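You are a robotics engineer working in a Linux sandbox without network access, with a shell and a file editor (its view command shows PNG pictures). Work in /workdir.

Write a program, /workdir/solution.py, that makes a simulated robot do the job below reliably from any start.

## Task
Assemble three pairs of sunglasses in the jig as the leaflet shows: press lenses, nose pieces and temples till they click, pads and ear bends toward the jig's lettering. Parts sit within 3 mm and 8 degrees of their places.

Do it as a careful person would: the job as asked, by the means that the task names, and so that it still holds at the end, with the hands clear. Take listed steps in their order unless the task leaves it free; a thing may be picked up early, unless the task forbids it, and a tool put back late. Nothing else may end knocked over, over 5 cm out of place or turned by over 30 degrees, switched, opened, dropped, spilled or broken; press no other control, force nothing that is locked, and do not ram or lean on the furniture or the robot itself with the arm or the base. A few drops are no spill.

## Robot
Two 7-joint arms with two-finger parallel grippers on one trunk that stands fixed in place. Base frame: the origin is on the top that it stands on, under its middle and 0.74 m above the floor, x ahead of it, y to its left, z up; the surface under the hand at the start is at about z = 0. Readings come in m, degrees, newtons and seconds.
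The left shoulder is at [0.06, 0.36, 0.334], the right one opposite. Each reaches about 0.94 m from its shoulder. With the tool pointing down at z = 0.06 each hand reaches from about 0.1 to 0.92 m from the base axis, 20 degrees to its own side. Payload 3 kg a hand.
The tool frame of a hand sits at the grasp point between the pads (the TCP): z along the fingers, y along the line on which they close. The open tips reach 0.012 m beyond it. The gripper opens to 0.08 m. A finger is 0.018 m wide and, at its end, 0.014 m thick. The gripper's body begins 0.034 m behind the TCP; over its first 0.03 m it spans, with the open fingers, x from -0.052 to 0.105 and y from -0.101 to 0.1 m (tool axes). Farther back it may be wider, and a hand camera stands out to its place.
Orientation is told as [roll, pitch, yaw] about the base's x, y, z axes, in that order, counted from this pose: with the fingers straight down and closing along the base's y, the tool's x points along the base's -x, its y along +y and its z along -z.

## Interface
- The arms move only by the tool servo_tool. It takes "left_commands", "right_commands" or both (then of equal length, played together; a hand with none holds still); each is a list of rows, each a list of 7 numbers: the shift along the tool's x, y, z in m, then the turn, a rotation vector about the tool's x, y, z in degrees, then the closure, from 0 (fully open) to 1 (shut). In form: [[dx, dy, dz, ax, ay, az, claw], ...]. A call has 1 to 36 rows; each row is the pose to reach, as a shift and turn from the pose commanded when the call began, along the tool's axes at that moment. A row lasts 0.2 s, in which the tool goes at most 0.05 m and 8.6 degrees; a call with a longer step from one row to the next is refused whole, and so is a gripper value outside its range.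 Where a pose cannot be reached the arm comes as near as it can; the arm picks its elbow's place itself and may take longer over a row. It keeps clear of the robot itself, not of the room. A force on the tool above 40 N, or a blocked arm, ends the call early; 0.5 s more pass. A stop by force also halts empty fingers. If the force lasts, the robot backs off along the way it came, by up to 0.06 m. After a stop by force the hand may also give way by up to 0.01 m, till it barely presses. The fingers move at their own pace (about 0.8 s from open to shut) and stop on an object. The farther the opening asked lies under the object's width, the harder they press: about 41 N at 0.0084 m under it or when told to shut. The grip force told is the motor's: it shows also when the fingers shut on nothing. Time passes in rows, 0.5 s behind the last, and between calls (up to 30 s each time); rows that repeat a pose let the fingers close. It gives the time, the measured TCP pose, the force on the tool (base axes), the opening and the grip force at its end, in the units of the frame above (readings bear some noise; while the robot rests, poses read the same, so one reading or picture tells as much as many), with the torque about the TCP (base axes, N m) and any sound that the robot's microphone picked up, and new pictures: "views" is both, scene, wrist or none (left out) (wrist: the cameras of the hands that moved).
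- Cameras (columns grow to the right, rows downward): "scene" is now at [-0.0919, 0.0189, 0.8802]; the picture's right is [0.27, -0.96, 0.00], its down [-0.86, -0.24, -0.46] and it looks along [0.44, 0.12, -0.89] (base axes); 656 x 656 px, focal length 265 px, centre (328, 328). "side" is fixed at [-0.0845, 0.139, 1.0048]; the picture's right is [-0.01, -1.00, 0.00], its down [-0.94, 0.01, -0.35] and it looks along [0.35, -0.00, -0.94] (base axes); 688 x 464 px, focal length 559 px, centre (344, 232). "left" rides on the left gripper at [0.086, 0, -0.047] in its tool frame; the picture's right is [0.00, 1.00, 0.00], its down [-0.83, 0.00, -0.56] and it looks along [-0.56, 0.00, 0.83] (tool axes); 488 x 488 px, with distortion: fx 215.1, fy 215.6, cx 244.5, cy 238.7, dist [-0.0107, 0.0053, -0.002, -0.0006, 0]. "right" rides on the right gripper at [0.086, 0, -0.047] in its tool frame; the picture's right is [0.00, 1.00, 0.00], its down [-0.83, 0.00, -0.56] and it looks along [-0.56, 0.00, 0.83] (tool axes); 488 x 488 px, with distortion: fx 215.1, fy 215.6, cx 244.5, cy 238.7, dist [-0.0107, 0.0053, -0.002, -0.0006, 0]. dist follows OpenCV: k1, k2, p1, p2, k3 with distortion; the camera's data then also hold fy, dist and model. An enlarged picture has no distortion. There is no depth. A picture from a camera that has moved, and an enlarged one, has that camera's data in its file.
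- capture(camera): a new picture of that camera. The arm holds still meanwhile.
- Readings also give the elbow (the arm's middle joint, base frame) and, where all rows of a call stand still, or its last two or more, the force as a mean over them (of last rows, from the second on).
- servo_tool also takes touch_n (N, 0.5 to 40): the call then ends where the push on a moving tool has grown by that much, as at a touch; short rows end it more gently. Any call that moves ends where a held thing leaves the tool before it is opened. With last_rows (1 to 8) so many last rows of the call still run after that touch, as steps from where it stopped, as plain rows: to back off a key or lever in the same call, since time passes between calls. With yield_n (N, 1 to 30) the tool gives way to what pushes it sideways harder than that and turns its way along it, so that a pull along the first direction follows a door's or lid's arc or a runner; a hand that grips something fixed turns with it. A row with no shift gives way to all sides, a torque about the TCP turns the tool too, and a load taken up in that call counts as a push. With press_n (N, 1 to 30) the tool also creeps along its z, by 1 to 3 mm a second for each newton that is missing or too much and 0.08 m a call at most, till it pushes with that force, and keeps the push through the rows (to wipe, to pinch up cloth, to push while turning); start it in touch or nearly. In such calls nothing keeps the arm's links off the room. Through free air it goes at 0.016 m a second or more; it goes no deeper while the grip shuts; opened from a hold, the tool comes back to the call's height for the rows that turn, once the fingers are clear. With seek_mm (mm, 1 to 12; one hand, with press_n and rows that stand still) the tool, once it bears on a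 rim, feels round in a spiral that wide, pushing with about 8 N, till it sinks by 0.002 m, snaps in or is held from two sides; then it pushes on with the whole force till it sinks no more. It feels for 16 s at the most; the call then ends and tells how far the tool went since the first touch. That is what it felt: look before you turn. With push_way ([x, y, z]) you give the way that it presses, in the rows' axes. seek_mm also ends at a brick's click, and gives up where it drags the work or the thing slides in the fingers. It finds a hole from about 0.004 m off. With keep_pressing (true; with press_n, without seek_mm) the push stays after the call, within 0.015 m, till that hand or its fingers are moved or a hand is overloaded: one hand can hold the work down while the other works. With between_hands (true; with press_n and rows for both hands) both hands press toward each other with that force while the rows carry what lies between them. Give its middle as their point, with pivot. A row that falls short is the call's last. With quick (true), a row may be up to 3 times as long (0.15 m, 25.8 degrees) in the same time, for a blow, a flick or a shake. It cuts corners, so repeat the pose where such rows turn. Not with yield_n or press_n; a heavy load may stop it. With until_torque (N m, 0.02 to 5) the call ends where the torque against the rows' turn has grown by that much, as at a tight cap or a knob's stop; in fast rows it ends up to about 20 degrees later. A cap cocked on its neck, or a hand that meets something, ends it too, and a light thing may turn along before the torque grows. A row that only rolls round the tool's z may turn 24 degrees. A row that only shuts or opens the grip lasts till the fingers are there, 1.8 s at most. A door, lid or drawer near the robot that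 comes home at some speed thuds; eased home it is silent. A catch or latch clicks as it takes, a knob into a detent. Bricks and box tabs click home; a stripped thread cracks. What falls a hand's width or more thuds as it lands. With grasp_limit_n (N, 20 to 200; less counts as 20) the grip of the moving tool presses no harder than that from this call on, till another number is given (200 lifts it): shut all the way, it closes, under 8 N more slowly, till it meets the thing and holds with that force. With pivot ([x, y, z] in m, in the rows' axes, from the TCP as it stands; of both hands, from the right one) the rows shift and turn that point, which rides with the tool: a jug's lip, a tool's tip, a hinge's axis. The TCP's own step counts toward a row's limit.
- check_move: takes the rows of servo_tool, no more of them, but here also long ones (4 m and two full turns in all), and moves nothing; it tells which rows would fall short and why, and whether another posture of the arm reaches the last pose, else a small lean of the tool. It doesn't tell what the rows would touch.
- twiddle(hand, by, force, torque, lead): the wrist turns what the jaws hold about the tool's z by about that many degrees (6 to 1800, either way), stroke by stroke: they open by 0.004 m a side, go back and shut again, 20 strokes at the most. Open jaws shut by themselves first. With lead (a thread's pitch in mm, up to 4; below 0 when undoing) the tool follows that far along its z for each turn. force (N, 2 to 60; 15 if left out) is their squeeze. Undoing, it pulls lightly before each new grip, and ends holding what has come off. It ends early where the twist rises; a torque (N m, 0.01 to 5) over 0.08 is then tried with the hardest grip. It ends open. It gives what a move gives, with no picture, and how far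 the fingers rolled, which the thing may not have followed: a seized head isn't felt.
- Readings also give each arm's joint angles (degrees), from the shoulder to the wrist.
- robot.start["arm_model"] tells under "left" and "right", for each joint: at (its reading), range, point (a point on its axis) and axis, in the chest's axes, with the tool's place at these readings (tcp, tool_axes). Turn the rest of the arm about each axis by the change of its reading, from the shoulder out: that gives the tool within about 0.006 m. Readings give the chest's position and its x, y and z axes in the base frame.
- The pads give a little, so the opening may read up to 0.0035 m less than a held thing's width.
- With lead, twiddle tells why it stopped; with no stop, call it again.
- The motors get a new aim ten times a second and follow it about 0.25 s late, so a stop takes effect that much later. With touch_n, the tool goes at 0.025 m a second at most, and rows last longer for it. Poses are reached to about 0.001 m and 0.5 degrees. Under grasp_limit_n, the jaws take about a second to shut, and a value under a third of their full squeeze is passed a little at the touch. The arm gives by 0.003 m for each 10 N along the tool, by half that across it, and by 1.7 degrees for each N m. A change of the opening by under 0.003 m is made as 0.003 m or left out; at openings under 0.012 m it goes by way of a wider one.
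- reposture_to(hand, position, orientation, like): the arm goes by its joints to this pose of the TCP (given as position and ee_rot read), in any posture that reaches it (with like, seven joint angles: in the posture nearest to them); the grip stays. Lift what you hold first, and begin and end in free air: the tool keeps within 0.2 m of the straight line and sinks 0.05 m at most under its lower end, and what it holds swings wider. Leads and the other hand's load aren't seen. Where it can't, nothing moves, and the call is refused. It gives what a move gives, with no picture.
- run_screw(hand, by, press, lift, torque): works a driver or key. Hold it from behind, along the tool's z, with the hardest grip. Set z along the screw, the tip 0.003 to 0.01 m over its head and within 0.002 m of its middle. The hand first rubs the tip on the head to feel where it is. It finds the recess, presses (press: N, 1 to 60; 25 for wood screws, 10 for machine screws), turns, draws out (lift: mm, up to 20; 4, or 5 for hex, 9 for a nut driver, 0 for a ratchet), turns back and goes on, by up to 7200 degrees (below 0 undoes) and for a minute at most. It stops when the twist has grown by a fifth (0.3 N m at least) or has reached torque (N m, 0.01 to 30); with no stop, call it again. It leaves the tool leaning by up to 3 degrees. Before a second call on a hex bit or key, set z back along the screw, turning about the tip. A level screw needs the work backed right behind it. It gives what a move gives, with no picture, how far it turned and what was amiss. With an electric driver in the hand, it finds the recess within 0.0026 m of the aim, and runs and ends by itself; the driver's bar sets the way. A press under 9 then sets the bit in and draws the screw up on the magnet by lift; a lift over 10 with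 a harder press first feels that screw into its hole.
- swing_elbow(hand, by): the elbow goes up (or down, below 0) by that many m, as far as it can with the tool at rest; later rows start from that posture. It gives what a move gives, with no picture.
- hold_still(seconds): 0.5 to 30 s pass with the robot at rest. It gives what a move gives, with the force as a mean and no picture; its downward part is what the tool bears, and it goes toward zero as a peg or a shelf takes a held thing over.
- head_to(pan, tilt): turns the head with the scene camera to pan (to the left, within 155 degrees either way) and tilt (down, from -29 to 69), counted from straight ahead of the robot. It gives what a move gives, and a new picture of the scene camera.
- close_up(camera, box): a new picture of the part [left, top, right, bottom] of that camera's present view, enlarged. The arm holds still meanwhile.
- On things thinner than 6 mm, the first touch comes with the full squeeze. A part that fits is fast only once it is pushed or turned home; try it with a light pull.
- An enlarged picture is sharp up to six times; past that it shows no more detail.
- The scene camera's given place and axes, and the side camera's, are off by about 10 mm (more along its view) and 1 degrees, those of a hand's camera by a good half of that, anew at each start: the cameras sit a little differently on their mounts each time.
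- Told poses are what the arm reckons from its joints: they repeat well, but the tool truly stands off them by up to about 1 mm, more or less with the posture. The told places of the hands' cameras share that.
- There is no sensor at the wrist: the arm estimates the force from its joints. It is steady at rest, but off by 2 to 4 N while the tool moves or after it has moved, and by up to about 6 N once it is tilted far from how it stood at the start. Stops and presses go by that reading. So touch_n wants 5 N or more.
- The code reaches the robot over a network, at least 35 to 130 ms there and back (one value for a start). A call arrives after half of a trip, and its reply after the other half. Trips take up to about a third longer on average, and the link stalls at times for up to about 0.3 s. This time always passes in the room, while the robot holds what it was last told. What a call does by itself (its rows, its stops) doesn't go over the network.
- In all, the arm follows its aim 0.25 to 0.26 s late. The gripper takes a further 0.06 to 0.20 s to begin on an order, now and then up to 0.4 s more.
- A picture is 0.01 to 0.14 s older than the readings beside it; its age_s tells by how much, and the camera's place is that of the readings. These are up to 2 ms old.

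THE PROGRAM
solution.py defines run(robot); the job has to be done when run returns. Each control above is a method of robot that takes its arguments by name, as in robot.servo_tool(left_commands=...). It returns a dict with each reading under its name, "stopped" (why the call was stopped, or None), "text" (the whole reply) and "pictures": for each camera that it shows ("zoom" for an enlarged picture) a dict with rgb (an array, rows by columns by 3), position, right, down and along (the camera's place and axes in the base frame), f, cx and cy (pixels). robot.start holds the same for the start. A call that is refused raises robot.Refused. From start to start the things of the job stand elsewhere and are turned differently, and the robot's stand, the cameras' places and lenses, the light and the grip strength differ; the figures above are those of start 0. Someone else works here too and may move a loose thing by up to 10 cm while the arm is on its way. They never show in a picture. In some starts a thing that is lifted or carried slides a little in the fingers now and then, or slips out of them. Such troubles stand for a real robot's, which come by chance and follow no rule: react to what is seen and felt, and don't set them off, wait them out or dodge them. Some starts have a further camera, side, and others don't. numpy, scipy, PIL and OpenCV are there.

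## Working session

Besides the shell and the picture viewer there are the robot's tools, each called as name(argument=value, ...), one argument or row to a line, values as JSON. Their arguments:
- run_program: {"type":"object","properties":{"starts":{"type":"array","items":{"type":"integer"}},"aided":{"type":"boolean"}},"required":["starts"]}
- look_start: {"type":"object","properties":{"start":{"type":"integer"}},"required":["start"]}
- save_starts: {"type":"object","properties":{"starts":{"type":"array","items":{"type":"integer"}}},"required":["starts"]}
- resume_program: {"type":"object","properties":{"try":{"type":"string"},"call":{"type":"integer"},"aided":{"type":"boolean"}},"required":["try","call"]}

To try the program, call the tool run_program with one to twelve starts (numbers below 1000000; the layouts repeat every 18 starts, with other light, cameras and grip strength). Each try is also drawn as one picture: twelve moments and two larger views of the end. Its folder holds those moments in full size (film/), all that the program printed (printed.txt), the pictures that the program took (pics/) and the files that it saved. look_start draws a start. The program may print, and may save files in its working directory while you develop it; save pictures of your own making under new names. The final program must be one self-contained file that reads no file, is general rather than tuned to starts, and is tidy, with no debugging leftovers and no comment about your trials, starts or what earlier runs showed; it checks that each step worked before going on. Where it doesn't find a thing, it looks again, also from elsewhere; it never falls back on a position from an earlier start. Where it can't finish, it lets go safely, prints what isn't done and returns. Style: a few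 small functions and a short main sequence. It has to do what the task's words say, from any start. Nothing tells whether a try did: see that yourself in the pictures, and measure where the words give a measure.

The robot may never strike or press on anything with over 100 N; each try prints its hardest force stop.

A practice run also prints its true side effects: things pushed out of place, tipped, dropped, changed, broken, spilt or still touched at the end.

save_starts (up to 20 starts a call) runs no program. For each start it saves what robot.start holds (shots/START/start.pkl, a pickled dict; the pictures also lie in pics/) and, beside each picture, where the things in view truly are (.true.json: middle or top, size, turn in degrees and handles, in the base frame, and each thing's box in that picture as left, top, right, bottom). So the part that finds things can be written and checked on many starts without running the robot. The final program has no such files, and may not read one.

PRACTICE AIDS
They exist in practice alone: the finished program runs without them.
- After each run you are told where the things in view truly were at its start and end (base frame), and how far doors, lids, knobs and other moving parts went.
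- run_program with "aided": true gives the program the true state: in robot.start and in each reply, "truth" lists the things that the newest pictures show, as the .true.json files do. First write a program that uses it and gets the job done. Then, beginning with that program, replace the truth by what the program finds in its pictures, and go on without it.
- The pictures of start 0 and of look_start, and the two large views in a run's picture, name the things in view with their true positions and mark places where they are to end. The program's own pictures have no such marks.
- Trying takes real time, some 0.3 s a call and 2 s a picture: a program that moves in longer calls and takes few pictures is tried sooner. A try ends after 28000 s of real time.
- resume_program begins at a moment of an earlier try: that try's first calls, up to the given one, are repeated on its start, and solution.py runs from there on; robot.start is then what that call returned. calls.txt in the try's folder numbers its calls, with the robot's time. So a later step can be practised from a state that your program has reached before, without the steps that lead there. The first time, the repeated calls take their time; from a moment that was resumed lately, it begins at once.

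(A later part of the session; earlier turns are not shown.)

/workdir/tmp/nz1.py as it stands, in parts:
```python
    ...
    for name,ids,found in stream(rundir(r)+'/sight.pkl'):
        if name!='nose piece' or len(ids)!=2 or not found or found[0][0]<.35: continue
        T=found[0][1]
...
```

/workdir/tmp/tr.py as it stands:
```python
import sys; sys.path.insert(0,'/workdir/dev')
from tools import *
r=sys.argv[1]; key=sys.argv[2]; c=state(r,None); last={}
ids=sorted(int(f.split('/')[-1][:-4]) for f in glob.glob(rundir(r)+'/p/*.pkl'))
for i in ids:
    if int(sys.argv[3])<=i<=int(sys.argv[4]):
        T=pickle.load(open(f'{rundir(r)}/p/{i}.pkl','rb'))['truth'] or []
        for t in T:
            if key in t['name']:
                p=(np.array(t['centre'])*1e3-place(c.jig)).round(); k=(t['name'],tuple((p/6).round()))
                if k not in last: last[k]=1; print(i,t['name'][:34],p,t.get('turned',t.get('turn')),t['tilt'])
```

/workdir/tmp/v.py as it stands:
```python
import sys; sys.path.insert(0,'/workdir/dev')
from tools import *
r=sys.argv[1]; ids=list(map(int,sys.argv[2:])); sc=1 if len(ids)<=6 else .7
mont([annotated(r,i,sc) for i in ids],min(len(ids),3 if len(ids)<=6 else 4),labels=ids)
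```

View /workdir/tmp/a.png

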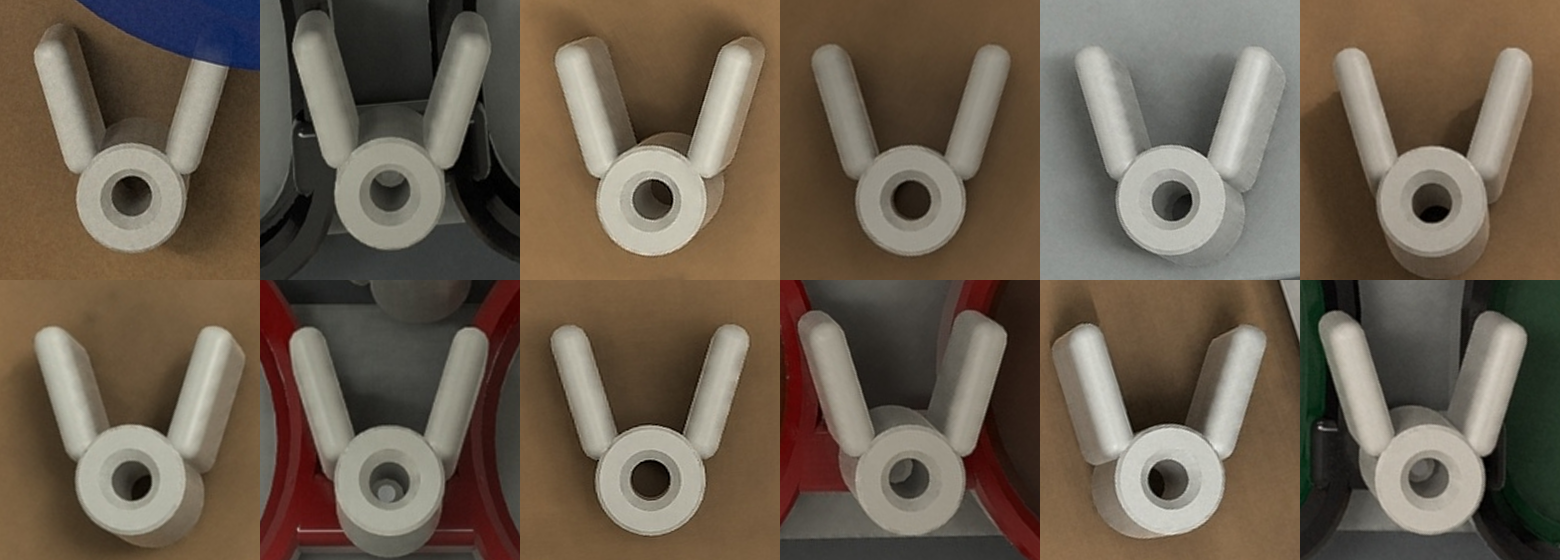

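```bash
cd /workdir && awk '$1>=1338 && $1<=1722' runs/036_start46/log.txt | grep -E "sight nose piece \[[0-9]+,|plan|put|PRINT|GAP" | cut -c1-5,16- | sed 's/\( 0\.[0-9][0-9]\)\( 0\.[0-9][0-9]\)*/\1/; s/  */ /g; s/nose piece//; s/TRUE d\[[^]]*\]//' | grep -v "plan None" | cut -c1-140
```

```text
1342 sight  [259, 260] 0.57 [ 8.2 0.1 23.6][-179.5 -0.2 -5.1]  tilt 180
1342 plan  None
1342 plan  right cost 5.4 open 31 rough pick [ 2.8 2.3 36.5][ 0. -35. 69.8]
1351 put [-151.8 -299.1 18.1][ 3.1 35.5 1.7] goal [-164.4 -304.6 6.8][110.9 16.6 -84.7]
1352 PRINT Trying again: a  slipped out of the fingers.
1359 sight  [263, 264] 0.52 [ -18.8 -177.1 10.9][ -0.2 0.7 -51.3]  tilt 180
1363 sight  [265, 266] 0.51 [ -18.8 -177.2 11.2][ 0.1 0.4 -51.2]  tilt 180
1363 plan  None
1363 plan  right cost 3.3 open 32 rough pick [ -24.6 -175.3 19.6][ 0. -0. 69.8]
1371 put [-165.2 -183.2 21.3][ -0.3 0.2 121. ] goal [-159.9 -180. 4.8][ 0. 0. -0.]
1376 GAP  0.1
1384 sight  [269, 270] 0.50 [-160.4 -180.7 5.4][0.3 0.9 0.5]  tilt 180
1384 plan  right cost 0.0 open 30 pick [-169.1 -182.3 14.7][ 0. -1. 162.9]
1393 put [-1.2 -1.3 41.1][ 0. 0. 162.4] goal [ 8. 0. 23.8][ 0. 0. -0.]
1400 GAP  -0.1
1408 sight  [274, 275] 0.51 [ 8.6 -0.2 23.8][ 0.7 0.5 -0.7]  tilt 180
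1439 PRINT Trying again: a  did not click.
1445 sight  [276, 277] 0.44 [ 8.5 0.9 24.2][-178.4 -0.2 0.6]  tilt 180
1445 plan  None
1445 plan  right cost 4.7 open 30 rough pick [ 2.6 0.3 34.6][ 0. -35. 79.8]
1454 put [-165.7 -169. 19.4][ 8.5 36.3 95.1] goal [-160.6 -178.9 6.8][110.8 17. 3.8]
1461 GAP  5.9
1469 sight  [280, 281] 0.46 [-160.6 -166.1 5.6][179.9 0.8 -30. ]  tilt 0
1469 plan  None
1469 plan  right cost 4.9 open 29 rough pick [-162. -158.5 17.5][-0. 46. 59.8]
1479 PRINT Trying again: the fingers missed a .
1485 sight  [283, 284] 0.51 [-175.4 -176.4 5.5][ 179.8 -0. -101.5]  tilt 0
1485 plan  None
1485 plan  right cost 3.3 open 31 rough pick [-167.8 -174.8 14.1][ 0. -0. 139.8]
1493 put [-163. -252.8 20.9][ -0.1 0.1 -118.7] goal [-159.9 -260. 4.8][180. 0. 0.]
1499 GAP  0.9
1512 sight  [287, 288] 0.35 [-159.4 -259.5 5.2][179.2 -1.6 -1. ]  tilt 0
1512 plan  None
1512 plan  left cost 3.3 open 31 rough pick [-162.4 -252.6 14.1][ 0. -0. -120.2]
1522 put [ -2.8 -373.2 20.9][ -1.8 -0. -119.2] goal [ 0.1 -380. 4.8][180. 0. 0.]
1530 GAP  0.7
1543 sight  [291, 292] 0.46 [ 0.4 -379.2 6.3][-179.9 -0. -0.4]  tilt 0
1543 plan  None
1543 plan  right cost 3.3 open 31 rough pick [ -3.6 -373.8 14.2][ 0. -0. -120.2]
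1554 put [-164. -214.7 20.4][ 0. -0.1 -119.8] goal [-159.9 -220. 4.8][180. 0. 0.]
1562 GAP  0.4
1575 sight  [295, 296] 0.29 [-159.4 -218.7 4.4][179.6 -0.1 0.3]  tilt 0
1575 plan  None
1575 plan  left cost 3.3 open 32 rough pick [-163.5 -213.6 14.1][ 0. -0. -120.2]
1584 put [ -47.8 -376.1 21. ][ -0.3 0.3 -75.4] goal [ -41.4 -376.4 4.8][180. 0. 45.]
1591 GAP  0.3
1604 sight  [299, 300] 0.52 [ -42.3 -375.7 6.1][179.6 -0.4 45.3]  tilt 0
1604 plan  None
1604 plan  right cost 4.9 open 31 rough pick [ -48.1 -378.9 15.5][ 0. 46. 149.8]
1613 put [-154.6 -220.6 21. ][ 3.4 -24.4 178.9] goal [-163.2 -215.3 6.8][-110.9 16.6 84.9]
1620 GAP  2.6
1633 sight  [303, 304] 0.32 [-161.2 -218.5 6.5][-89.1 17.8 90.9]  tilt 90
1633 plan  None
1633 plan  left cost 4.1 open 31 rough pick [-161.8 -224.3 14.2][ 0. 12. 179.8]
1642 put [ -7.1 -373.7 21.3][ 0.9 -22.2 -63.2] goal [ -10.2 -380.1 7.3][ -53.6 14.9 -141.7]
1648 GAP  0.9
1656 sight  [307, 308] 0.32 [ -8.1 -385.1 5.5][ -89.6 17.6 -152.9]  tilt 90
1656 plan  None
1656 plan  left cost 4.0 open 33 rough pick [ -3. -385.9 13.2][ 0. -0. -90.2]
1664 put [-161.9 -220.7 19.3][ -0.2 0.3 -27.1] goal [-165. -224.8 5.5][-90. 17.6 -90. ]
1670 GAP  1.0
1678 sight  [311, 312] 0.34 [-166. -225.6 6.3][-91.2 18.9 -90.1]  tilt 90
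1678 plan  None
1678 plan  left cost 4.9 open 31 rough pick [-163.7 -219.7 15.5][ 0. 35. -0.2]
1686 put [227.2 297.4 20.7][ 0.5 -26.1 25.9] goal [236.4 295.4 6.9][-28.6 9.4 -47.1]
1693 GAP  1.6
1703 sight  [315, 316] 0.43 [231.6 292.4 6. ][ 0.1 0.3 -48.9]  tilt 180
1703 plan  left cost 0.0 open 30 pick [224.7 298.1 14.5][ -0. -0.3 113.5]
1711 put [-1.2 -1.3 39.7][ 0. 0. 162.4] goal [ 8. 0. 23.8][ 0. 0. -0.]
1721 GAP  0.6
```

```bash
cd /workdir && cat > dev/ev.sh <<'E'
#!/bin/bash
# ev.sh RUN FROM TO: two-view sightings, plans and events, short
awk -v a=$2 -v b=$3 '$1+0>=a && $1+0<=b' /workdir/runs/$1/log.txt | grep -E "sight [a-z ]*\[[0-9]+,|plan|put|PRINT|GAP|NUDGE|RELAY|PRESSED|SEARCHED|side " | grep -v "plan .* None" | cut -c1-5,16- | sed 's/\( 0\.[0-9][0-9]\)\( 0\.[0-9][0-9]\)*/\1/; s/\.[0-9]\([] ]\)/\1/g; s/\.\([] ]\)/\1/g; s/  */ /g; s/\[ /[/g; s/nose piece/N/; s/TRUE d\[[^]]*\]//; s/PRINT Trying again: //; s/put .* goal/ goal/' | cut -c1-120
E
chmod +x dev/ev.sh; grep -E "PRINT" runs/036_start42/log.txt | cut -c1-5,16- | sed 's/PRINT //; s/Trying again: //' | tr '\n' ';'; echo; dev/ev.sh 036_start42 1000 1640 | head -110
```

```text
 246  DROP nose piece; 248  a nose piece slipped out of the fingers.; 286  a nose piece slipped out of the fingers.; 420  DROP nose piece; 422  a nose piece slipped out of the fingers.; 468  a nose piece is no longer where it was.; 496  the fingers missed a nose piece.; 502  a nose piece cannot be moved from where it lies.; 517  DROP nose piece; 519  a nose piece slipped out of the fingers.; 643  a nose piece cannot be moved from where it lies.; 648  a nose piece cannot be moved from where it lies.; 713  a nose piece did not click.; 732  a nose piece slipped out of the fingers.;1050  a nose piece cannot be moved from where it lies.;1055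  a nose piece cannot be moved from where it lies.;1060  a nose piece cannot be moved from where it lies.;1065  a nose piece cannot be moved from where it lies.;1070  a nose piece cannot be moved from where it lies.;1226  a nose piece cannot be moved from where it lies.;1231  a nose piece cannot be moved from where it lies.;1236  a nose piece cannot be moved from where it lies.;1241  a nose piece cannot be moved from where it lies.;1246  a nose piece cannot be moved from where it lies.;1276  a nose piece is no longer where it was.;1516  a nose piece cannot be moved from where it lies.;1521  a nose piece cannot be moved from where it lies.;1526  a nose piece cannot be moved from where it lies.;1531  a nose piece cannot be moved from where it lies.;1536  a nose piece cannot be moved from where it lies.;1629  a nose piece cannot be moved from where it lies.;1634  a nose piece cannot be moved from where it lies.;1635  Stopped: gave up on a nose piece.;1635  Not done: nose piece of the red pair;
1002 sight N [272, 273] 0.30 [-19 3 16][-3 -14 30]  tilt 0
1042 SEARCHED missing ['N']
1050 sight N [289, 290] 0.43 [-19 3 16][-3 -14 30]  tilt 0
1050 ASIDE NUDGE
1050 a N cannot be moved from where it lies.
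1055 sight N [291, 292] 0.47 [-19 3 16][-4 -14 30]  tilt 0
1055 ASIDE NUDGE
1055 a N cannot be moved from where it lies.
1060 sight N [293, 294] 0.47 [-19 3 17][-4 -14 30]  tilt 0
1060 ASIDE NUDGE
1060 a N cannot be moved from where it lies.
1065 sight N [295, 296] 0.50 [-19 3 16][-4 -14 30]  tilt 0
1065 ASIDE NUDGE
1065 a N cannot be moved from where it lies.
1070 sight N [297, 298] 0.46 [-19 3 16][-4 -14 30]  tilt 0
1070 ASIDE NUDGE
1070 a N cannot be moved from where it lies.
1090 sight N [306, 307] 0.09 [-77 -68 20][0 -30 -166]  tilt 0
1097 sight N [309, 310] 0.42 [-64 -0 23][0 -0 -0]  tilt 0
1101 sight N [311, 312] 0.45 [-20 3 16][-4 -14 30]  tilt 0
1105 sight N [313, 314] 0.47 [-19 3 16][-4 -14 30]  tilt 0
1109 sight N [315, 316] 0.14 [-10 -70 13][-106 18 -95 ]  tilt 0
1113 sight N [317, 318] 0.45 [-20 3 16][-4 -14 30]  tilt 0
1120 sight N [320, 321] 0.37 [79 -0 24 ][1 0 -5]  tilt 0
1124 sight N [322, 323] 0.14 [63 -77 6][-79 3 -87]  tilt 0
1129 sight N [324, 325] 0.46 [79 -0 23][0 0 -5]  tilt 0
1139 sight N [328, 329] 0.37 [-64 -0 23 ][0 0 -1]  tilt 0
1144 sight N [330, 331] 0.48 [-19 4 16][-4 -14 30]  tilt 0
1201 sight N [351, 352] 0.09 [-255 101 9][-22 -17 -30]  tilt 0
1210 sight N [354, 355] 0.08 [-324 249 31][-26 -7 134]  tilt 0
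1214 sight N [356, 357] 0.09 [-325 247 29][-23 -21 134]  tilt 0
1217 SEARCHED missing ['N']
1226 sight N [359, 360] 0.44 [-19 3 17][-4 -14 30]  tilt 0
1226 ASIDE NUDGE
1226 a N cannot be moved from where it lies.
1231 sight N [361, 362] 0.44 [-20 3 17][-4 -14 30]  tilt 0
1231 ASIDE NUDGE
1231 a N cannot be moved from where it lies.
1236 sight N [363, 364] 0.47 [-20 3 16][-4 -14 30]  tilt 0
1236 ASIDE NUDGE
1236 a N cannot be moved from where it lies.
1241 sight N [365, 366] 0.45 [-20 3 17 ][-4 -14 30]  tilt 0
1241 ASIDE NUDGE
1241 a N cannot be moved from where it lies.
1246 sight N [367, 368] 0.47 [-19 3 16][-4 -14 30]  tilt 0
1246 ASIDE NUDGE
1246 a N cannot be moved from where it lies.
1268 sight N [377, 378] 0.13 [63 -74 -1 ][-76 20 -86]  tilt 0
1272 sight N [379, 380] 0.24 [-10 -66 24][9 -87 -9]  tilt 0
1272 SEARCHED missing []
1276 sight N [381, 382] 0.19 [-10 -66 23][48 -87 -49]  tilt 0
1276 a N is no longer where it was.
1285 sight N [384, 385] 0.43 [-19 3 16][-3 -13 30 ]  tilt 0
1290 sight N [386, 387] 0.38 [-64 -0 23][-0 0 -0]  tilt 0
1295 sight N [388, 389] 0.46 [-64 -0 23][0 0 -0]  tilt 0
1299 sight N [390, 391] 0.11 [-10 -60 14][107 5 90]  tilt 0
1308 sight N [393, 394] 0.08 [149 -145 6][95 9 88]  tilt 0
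1315 sight N [395, 396] 0.32 [79 -1 23][0 2 -4]  tilt 0
1319 sight N [397, 398] 0.19 [-10 -66 24 ][46 -84 -46]  tilt 0
1323 sight N [399, 400] 0.21 [-10 -58 8][-92 -18 90]  tilt 0
1330 sight N [402, 403] 0.36 [-19 4 16][-3 -14 30]  tilt 0
1335 sight N [404, 405] 0.35 [-64 0 23][0 1 -0]  tilt 0
1341 sight N [407, 408] 0.52 [80 -0 23][0 0 -5]  tilt 0
1404 SEARCHED missing ['N']
1434 sight N [441, 442] 0.16 [-9 -60 5][73 -1 90]  tilt 0
1442 sight N [443, 444] 0.11 [-74 -66 35][-63 -76 162]  tilt 0
1448 sight N [446, 447] 0.11 [-10 -72 6][-75 -6 -93]  tilt 0
1458 sight N [450, 451] 0.32 [-19 3 16][-3 -14 29]  tilt 0
1462 sight N [452, 453] 0.38 [-64 0 22][-0 0 -0]  tilt 0
1468 sight N [455, 456] 0.50 [79 -0 23 ][0 0 -5]  tilt 0
1507 SEARCHED missing ['N']
1516 sight N [471, 472] 0.42 [-19 3 16][-3 -14 30]  tilt 0
1516 ASIDE NUDGE
1516 a N cannot be moved from where it lies.
1521 sight N [473, 474] 0.46 [-19 3 16][-4 -14 30]  tilt 0
1521 ASIDE NUDGE
1521 a N cannot be moved from where it lies.
1526 sight N [475, 476] 0.48 [-20 3 16][-4 -14 30]  tilt 0
1526 ASIDE NUDGE
1526 a N cannot be moved from where it lies.
1531 sight N [477, 478] 0.46 [-19 3 16][-4 -14 30]  tilt 0
1531 ASIDE NUDGE
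1531 a N cannot be moved from where it lies.
1536 sight N [479, 480] 0.45 [-20 3 16][-4 -14 30]  tilt 0
1536 ASIDE NUDGE
1536 a N cannot be moved from where it lies.
1558 sight N [489, 490] 0.47 [-20 3 16][-4 -14 30]  tilt 0
1562 sight N [491, 492] 0.44 [-64 -0 23 ][-0 0 -0]  tilt 0
1566 sight N [493, 494] 0.45 [-20 3 17][-4 -14 30]  tilt 0
1573 sight N [496, 497] 0.36 [79 -0 23][0 2 -4]  tilt 0
1577 sight N [498, 499] 0.12 [60 -73 3 ][87 37 -90]  tilt 0
1620 SEARCHED missing ['N']
1629 sight N [517, 518] 0.43 [-19 3 16][-3 -14 30]  tilt 0
1629 ASIDE NUDGE
1629 a N cannot be moved from where it lies.
1634 sight N [519, 520] 0.45 [-20 3 16][-4 -14 30]  tilt 0
1634 ASIDE NUDGE
1634 a N cannot be moved from where it lies.
1635 PRINT Stopped: gave up on a N.
1635 PRINT Not done: N of the red pair
```

```bash
cd /workdir && python tmp/v.py 036_start42 289 290; dev/ev.sh 036_start42 700 740; dev/ev.sh 036_start42 490 503;  dev/ev.sh 036_start42 636 650
```

```text
 713 PRESSED N False
 713 a N did not click.
 718 sight N [187, 188] 0.54 [7 0 23][-179 0 -0]  tilt 180
 718 plan N right cost 5 open 31 rough pick [2 -2 34][0 46 109]
 729  goal [155 -335 6][-110 16 82]
 732 a N slipped out of the fingers.
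 496 the fingers missed a N.
 502 sight N [147, 148] 0.46 [-19 3 17][-4 -14 30]  tilt 112
 502 ASIDE NUDGE
 502 a N cannot be moved from where it lies.
 639 PRESSED N True
 643 sight N [176, 177] 0.48 [-19 3 16][-4 -14 30]  tilt 0
 643 ASIDE NUDGE
 643 a N cannot be moved from where it lies.
 648 sight N [178, 179] 0.50 [-20 3 17][-4 -14 30]  tilt 0
 648 ASIDE NUDGE
 648 a N cannot be moved from where it lies.
```

View /workdir/tmp/a.png

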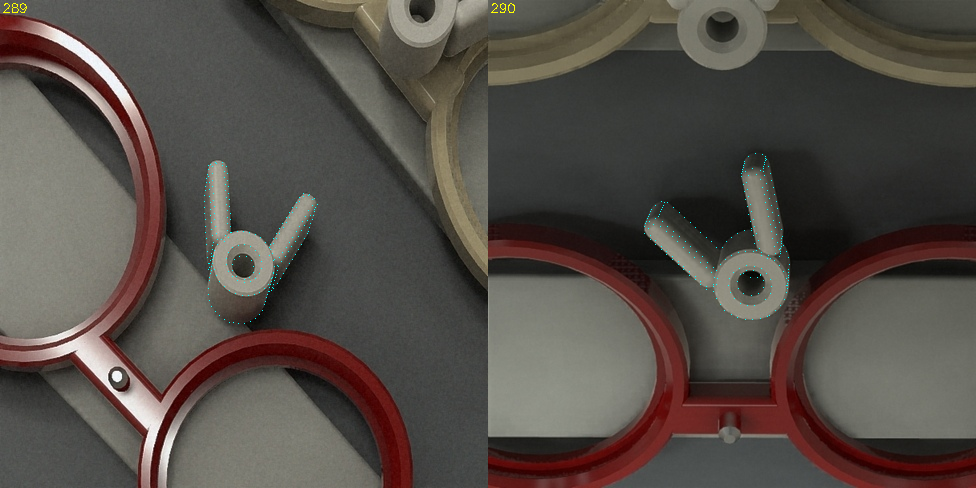

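```bash
cd /workdir && for r in 036_start37 036_start40; do grep -E "PRINT" runs/$r/log.txt | cut -c1-5,16- | sed 's/PRINT //; s/Trying again: //; s/nose piece/N/;s/ of the fingers//; s/ from where it lies//' | tr '\n' ';'; echo; echo; done; dev/ev.sh 036_start37 560 935 | grep -v "^ *[0-9]* goal" | grep -i "black\|SEARCH" | head -24
```

```text
 247  a red front is no longer where it was.; 293  DROP cream temple; 295  a cream temple slipped out.; 421  DROP red temple; 423  a red temple slipped out.; 451  a red temple slipped out.; 545  a red temple is no longer where it was.; 586  DROP black temple; 588  a black temple slipped out.; 655  a black temple cannot be moved.; 660  a black temple cannot be moved.; 665  a black temple cannot be moved.; 673  a red temple is no longer where it was.; 735  a black temple cannot be moved.; 834  a black temple cannot be moved.; 839  a black temple cannot be moved.; 844  a black temple cannot be moved.; 849  a black temple cannot be moved.; 854  a black temple cannot be moved.; 859  a black temple cannot be moved.; 864  a black temple cannot be moved.; 869  a black temple cannot be moved.; 874  a black temple cannot be moved.; 879  a black temple cannot be moved.; 884  a black temple cannot be moved.; 889  a black temple cannot be moved.; 894  a black temple cannot be moved.; 899  a black temple cannot be moved.; 904  a black temple cannot be moved.; 909  a black temple cannot be moved.; 914  a black temple cannot be moved.; 919  a black temple cannot be moved.; 924  a black temple cannot be moved.; 929  a black temple cannot be moved.; 930  Stopped: gave up on a black temple.; 930  Not done: black temple of the black pair;

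 219  the fingers missed a N.; 322  DROP blue lens; 324  a blue lens slipped out.; 384  the fingers missed a blue lens.; 477  DROP brown lens; 479  a brown lens slipped out.; 558  a brown lens slipped out.; 595  a brown lens cannot be set down as it is held.; 676  DROP green lens; 678  a green lens slipped out.; 799  a green lens does not lie on its seat.; 828  a green lens does not go down.; 874  a green lens does not lie on its seat.; 910  a green lens is no longer where it was.; 934  a green lens slipped out.;1028  a green lens does not lie on its seat.;1036  a green lens cannot be moved.;1055  a green lens is no longer where it was.;1071  a green lens cannot be moved.;1077  a green lens cannot be moved.;1085  a green lens cannot be moved.;1091  a green lens cannot be moved.;1126  a green lens cannot be moved.;1132  a green lens cannot be moved.;1140  a green lens cannot be moved.;1146  a green lens cannot be moved.;1154  a green lens cannot be moved.;1160  a green lens cannot be moved.;1168  a green lens cannot be moved.;1174  a green lens cannot be moved.;1175  Stopped: gave up on a green lens.;1175  Not done: green lens of the black pair;

 565 SEARCHED missing []
 576 plan black temple right cost 0 open 22 pick [-16 346 118][1 -15 89]
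 586 PRINT DROP black temple
 588 a black temple slipped out of the fingers.
 605 sight black temple [140, 141] 0.10 [85 123 -16 ][177 79 -93]  tilt 90
 610 sight black temple [142, 143] 0.09 [90 100 10 ][-0 -69 0]  tilt 90
 617 sight black temple [144, 145] 0.10 [108 101 3][77 -73 -77]  tilt 90
 624 sight black temple [147, 148] 0.37 [57 215 8][90 1 -143]  tilt 90
 624 SEARCHED missing []
 624 plan black temple left cost 0 open 22 pick [21 351 124][-0 -4 -91]
 645 GAP black temple 0.0
 655 sight black temple [153, 154] 0.34 [57 215 8][90 2 -143]  tilt 90
 655 a black temple cannot be moved from where it lies.
 660 sight black temple [155, 156] 0.32 [56 216 8][90 1 -143]  tilt 90
 660 a black temple cannot be moved from where it lies.
 665 sight black temple [157, 158] 0.33 [57 215 7][90 1 -143]  tilt 90
 665 a black temple cannot be moved from where it lies.
 693 SEARCHED missing []
 735 sight black temple [173, 174] 0.37 [56 215 7][89 -0 -143]  tilt 90
 735 a black temple cannot be moved from where it lies.
 756 sight black temple [179, 180] 0.09 [-128 -448 8][-114 75 -115]  tilt 0
 777 sight black temple [187, 188] 0.08 [116 -127 -0][96 77 -83]  tilt 0
 785 sight black temple [190, 191] 0.09 [105 -125 5][-22 -57 18]  tilt 0
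 794 sight black temple [194, 195] 0.09 [93 102 -0][65 -63 -62]  tilt 90
```

```bash
cd /workdir && dev/ev.sh 036_start40 676 1040 | grep -v "^ *[0-9]* goal" | cut -c1-90; python tmp/v.py 036_start37 153 154; cp tmp/a.png tmp/b1.png; grep -E "pic " runs/036_start40/log.txt | awk '$1>=680 && $1<=1036 {printf "%s:%s ",$1,$5}'
```

```text
 676 PRINT DROP green lens
 678 a green lens slipped out of the fingers.
 689 sight green lens [162, 163, 162, 163] 0.53 [40 -83 9][0 -9 7]  tilt 8
 689 SEARCHED missing []
 693 sight green lens [164, 165] 0.66 [-68 -154 22][-0 -0 -0]  tilt 0
 693 plan green lens right cost 0 open 50 pick [-69 -154 35][-0 0 89]
 702  goal [72 -33 15][0 0 -0]
 708 GAP green lens 3.6
 722 PRESSED green lens True
 729 sight green lens [169, 170, 169, 170] 0.58 [40 -83 9][-0 -8 7]  tilt 8
 729 plan green lens left cost 4 open 57 rough pick [39 -83 22][-0 -0 -0]
 737  goal [-165 20 1][0 0 -0]
 742 GAP green lens 1.0
 750 sight green lens [173, 174] 0.49 [-166 19 0][1 1 -4]  tilt 0
 750 plan green lens left cost 0 open 50 pick [-166 18 12][-1 1 -94]
 776 ASIDE side same
 776  goal [72 33 15][0 0 -0]
 783 GAP green lens 5.8
 792 PRESSED green lens False
 799 sight green lens [185, 186, 185, 186] 0.60 [72 32 20][9 -3 -1]  tilt 11
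 799 a green lens does not lie on its seat.
 805 sight green lens [187, 188, 187, 188] 0.56 [71 33 21][11 -3 -0]  tilt 11
 805 plan green lens right cost 0 open 50 pick [70 31 33][-3 -1 89]
 813  goal [72 33 15][-0 0 -0]
 819 GAP green lens 7.5
 825 GAP green lens 9.6
 828 a green lens does not go down.
 829  goal [-165 60 1][0 0 0]
 835 GAP green lens 0.8
 844 sight green lens [198, 199] 0.50 [-165 59 0][-0 2 0 ]  tilt 0
 844 plan green lens right cost 3 open 50 pick [-164 58 14][2 -9 89]
 852  goal [72 33 15][-0 0 -0]
 858 GAP green lens 5.2
 867 PRESSED green lens False
 874 sight green lens [203, 204, 203, 204] 0.49 [97 32 12][-0 16 0]  tilt 16
 874 a green lens does not lie on its seat.
 880 sight green lens [205, 206, 205, 206] 0.58 [97 32 11][1 16 2]  tilt 16
 880 plan green lens left cost 3 open 56 rough pick [102 32 25][-0 -0 -0]
 889  goal [-165 20 1][0 0 180]
 896 GAP green lens -0.8
 910 sight green lens [209, 210] 0.35 [-164 19 1][0 -0 -0]  tilt 0
 910 a green lens is no longer where it was.
 920 sight green lens [212, 213] 0.65 [-164 20 0][0 0 -0]  tilt 0
 920 SEARCHED missing []
 924 sight green lens [214, 215] 0.64 [-164 20 0][0 0 -0]  tilt 0
 924 plan green lens right cost 0 open 50 pick [-164 19 13][0 -10 89]
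 934 a green lens slipped out of the fingers.
 942 sight green lens [218, 219, 218, 219] 0.62 [-42 94 9 ][0 -0 54]  tilt 0
 942 SEARCHED missing []
 948 sight green lens [220, 221, 220, 221] 0.67 [-42 94 8][-0 -0 54]  tilt 0
 948 plan green lens right cost 4 open 60 rough pick [-42 94 21][0 -0 89]
 957  goal [-165 20 1][0 0 0]
 962 GAP green lens -0.9
 971 sight green lens [224, 225] 0.63 [-166 20 1 ][0 -0 0]  tilt 0
 971 plan green lens right cost 0 open 50 pick [-166 19 13][-0 -10 90]
 997 ASIDE side same
 997  goal [72 33 15][-0 0 -0]
1004 GAP green lens 5.2
1023 PRESSED green lens False
1028 sight green lens [236, 237, 236, 237] 0.66 [92 35 13][0 19 2]  tilt 19
1028 a green lens does not lie on its seat.
1036 sight green lens [238, 239, 238, 239] 0.53 [93 35 13][0 19 2]  tilt 19
1036 ASIDE NUDGE
1036 a green lens cannot be moved from where it lies.
681:161 683:162 689:163 691:164 693:165 697:166 704:167 705:168 724:169 729:170 732:171 739:172 748:173 750:174 754:175 764:176 766:177 768:178 770:179 772:180 774:181 776:182 779:183 780:184 794:185 799:186 802:187 805:188 808:189 815:190 816:191 821:192 822:193 827:194 828:195 831:196 832:197 841:198 844:199 847:200 854:201 855:202 869:203 874:204 877:205 880:206 884:207 893:208 903:209 910:210 914:211 917:212 920:213 922:214 924:215 928:216 937:217 939:218 942:219 945:220 948:221 952:222 959:223 968:224 971:225 975:226 985:227 987:228 989:229 991:230 993:231 995:232 997:233 1000:234 1001:235 1025:236 1028:237 1031:238 1036:239 
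```

View /workdir/tmp/b1.png

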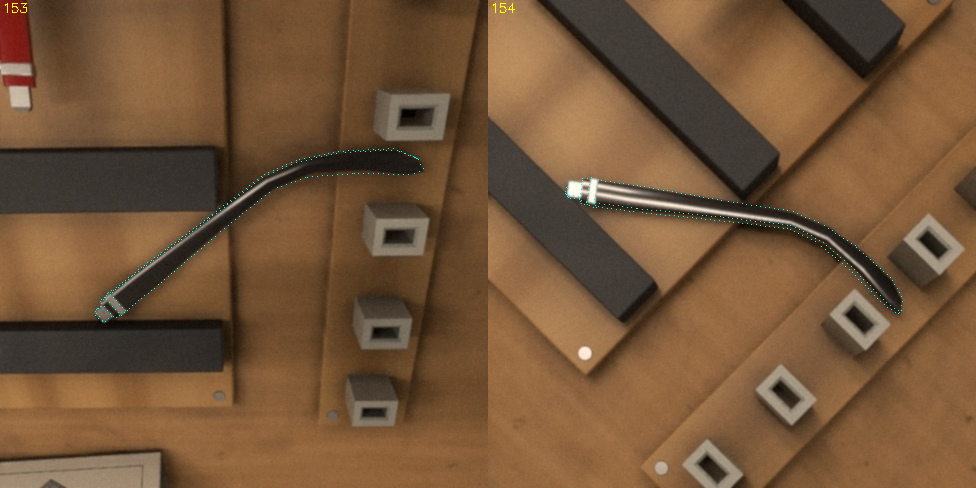

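```bash
cd /workdir && python tmp/tr.py 036_start40 "black sun" 160 239 | cut -c1-120 | head -20; python tmp/v.py 036_start40 183 185 234; awk '$1>=777 && $1<=792' runs/036_start40/log.txt | cut -c1-5,16-150 | grep -v pic
```

```text
160 black sunglass front [72.  0. 18.] None 0
172 black sunglass front [51. -4. 41.] None 87
185 black sunglass front [ 52. -11.  18.] None 0
190 black sunglass front [ 51. -11.  17.] None 10
 777     . repos l  [558.3 -65.1 276.3] [-15   9 -10] F [ 0 -1 -1] w36.9 q[35 22  2 97 18 63 18]  
 778     . repos l  [436.9  53.3  74.6] [  0   0 -90] F [ 0 -2  1] w36.9 q[ 37  19   2 140  -1  22 -50]  
 779    fit black front [183] [71.7  1.8 13. ][-0.1 -0.1 -0.2] d [-0.3  1.8  0.  -0.1 -0.1 -0.2] sup 0.13
 780    fit green lens [184] [72.5 32.6 62.5][-0.5  0.1  0.2] d [ 0.6 -0.7 -0.5 -0.6 -0.1  0.2] sup 0.76
 780    fit green lens [184] [72.5 32.6 62.6][-0.5 -0.2  0.2] d [ 0.6 -0.7 -0.5 -0.6 -0.4  0.2] sup 0.76
 780   HOLD green lens [ 0.6 -0.6 -0.5  0.1  0.6  0.2]
 781     . servo l  [436.5  53.2  74.5] [  0   1 -90] F [-1 -1  0] w36.9   
 782     . servo l {'touch_n': 8} [436.7  53.9  43.9] [  0   1 -90] F [ 1 -1  1] w36.9   
 783     . servo l {'touch_n': 6} [436.9  53.3  33.5] [  0   1 -90] F [0 0 0] w36.9   STOP l changed by as much as was asked; the commanded 
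 783   GAP green lens 5.8
 784     . servo l  [436.4  53.9  33.2] [  0   1 -90] F [0 0 0] w37.2   
 785     . servo l  [436.4  53.9  33.2] [  0   1 -90] F [-1  0  0] w49.8   
 786     . servo l  [436.1  53.9  74. ] [  0   1 -90] F [ 1 -3 -2] w49.8   
 787     . servo l  [436.1  53.9  73.7] [  0   1 -90] F [ 1 -3 -2] w0.0   
 788     . repos l  [436.9  52.7  75.8] [  0   0 -90] F [-1 -1  0] w0.0 q[ 39  18   0 140   0  22 -51]  
 789     . servo l  [437.1  52.9  75.7] [  0   0 -90] F [-1 -1  0] w0.0   
 790     . servo l {'touch_n': 8} [436.7  53.2  47. ] [  0   0 -90] F [ 0 -1  1] w0.0   
 791     . servo l {'touch_n': 6} [437.   53.   38.9] [  0   0 -90] F [ 0 -1  1] w0.0   STOP l changed by as much as was asked; the commande
 792     . servo l  [437.3  53.2  75.8] [  0   0 -90] F [-1 -1 -2] w0.0   
 792   PRESSED green lens False
```

View /workdir/tmp/a.png

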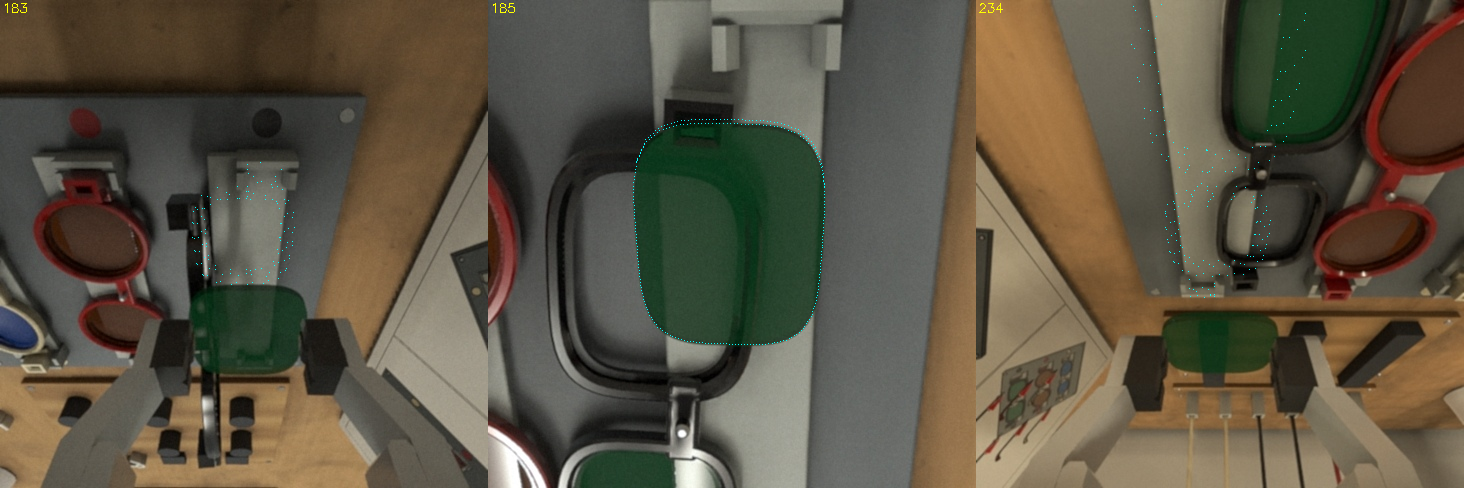

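```bash
cd /workdir && python tmp/v.py 036_start40 169 171 172; awk '$1>=730 && $1<=738' runs/036_start40/log.txt | cut -c1-5,16-130 | grep -v pic
```

```text
 730     . repos l  [405.  -63.6  63.5] [0 0 0] F [1 2 1] w0.0 q[ 50  27   0 127  -1  26  51]  
 731     . servo l  [405.  -63.6  63.4] [0 0 0] F [1 2 1] w58.2   
 732    fit green lens [171] [ 40.8 -83.6   9. ][-0.1 -8.4  7.4] d [ 0.4 -0.4 -2.1  0.5  0.2 -0.4] sup 0.73
 733     . servo l  [405.9 -63.6  63.1] [ 1  0 -1] F [0 0 1] w58.2   
 734     . servo l {'touch_n': 8} [405.6 -64.   38.5] [ 1  0 -1] F [1 1 1] w58.2   
 735     . servo l {'touch_n': 6} [405.6 -63.6  20.1] [ 1  0 -1] F [0 1 0] w58.2   
 736     . servo l {'grasp_limit_n': 22} [406.  -63.5  20.1] [0 0 0] F [-1  0  1] w47.4   
 737     . servo l  [406.1 -63.7  63.8] [0 0 0] F [ 0  0 -1] w47.4   
 737    put [-163.5   19.9   18.8][-0.6  8.6 -8. ] goal [-165.    20.     1.9][ 0.  0. -0.]
 738     . repos l  [201.7  39.6  60.4] [-1  9 -8] F [ 0 -1  1] w47.4 q[ 47   9  19 161  18  16  40]  
```

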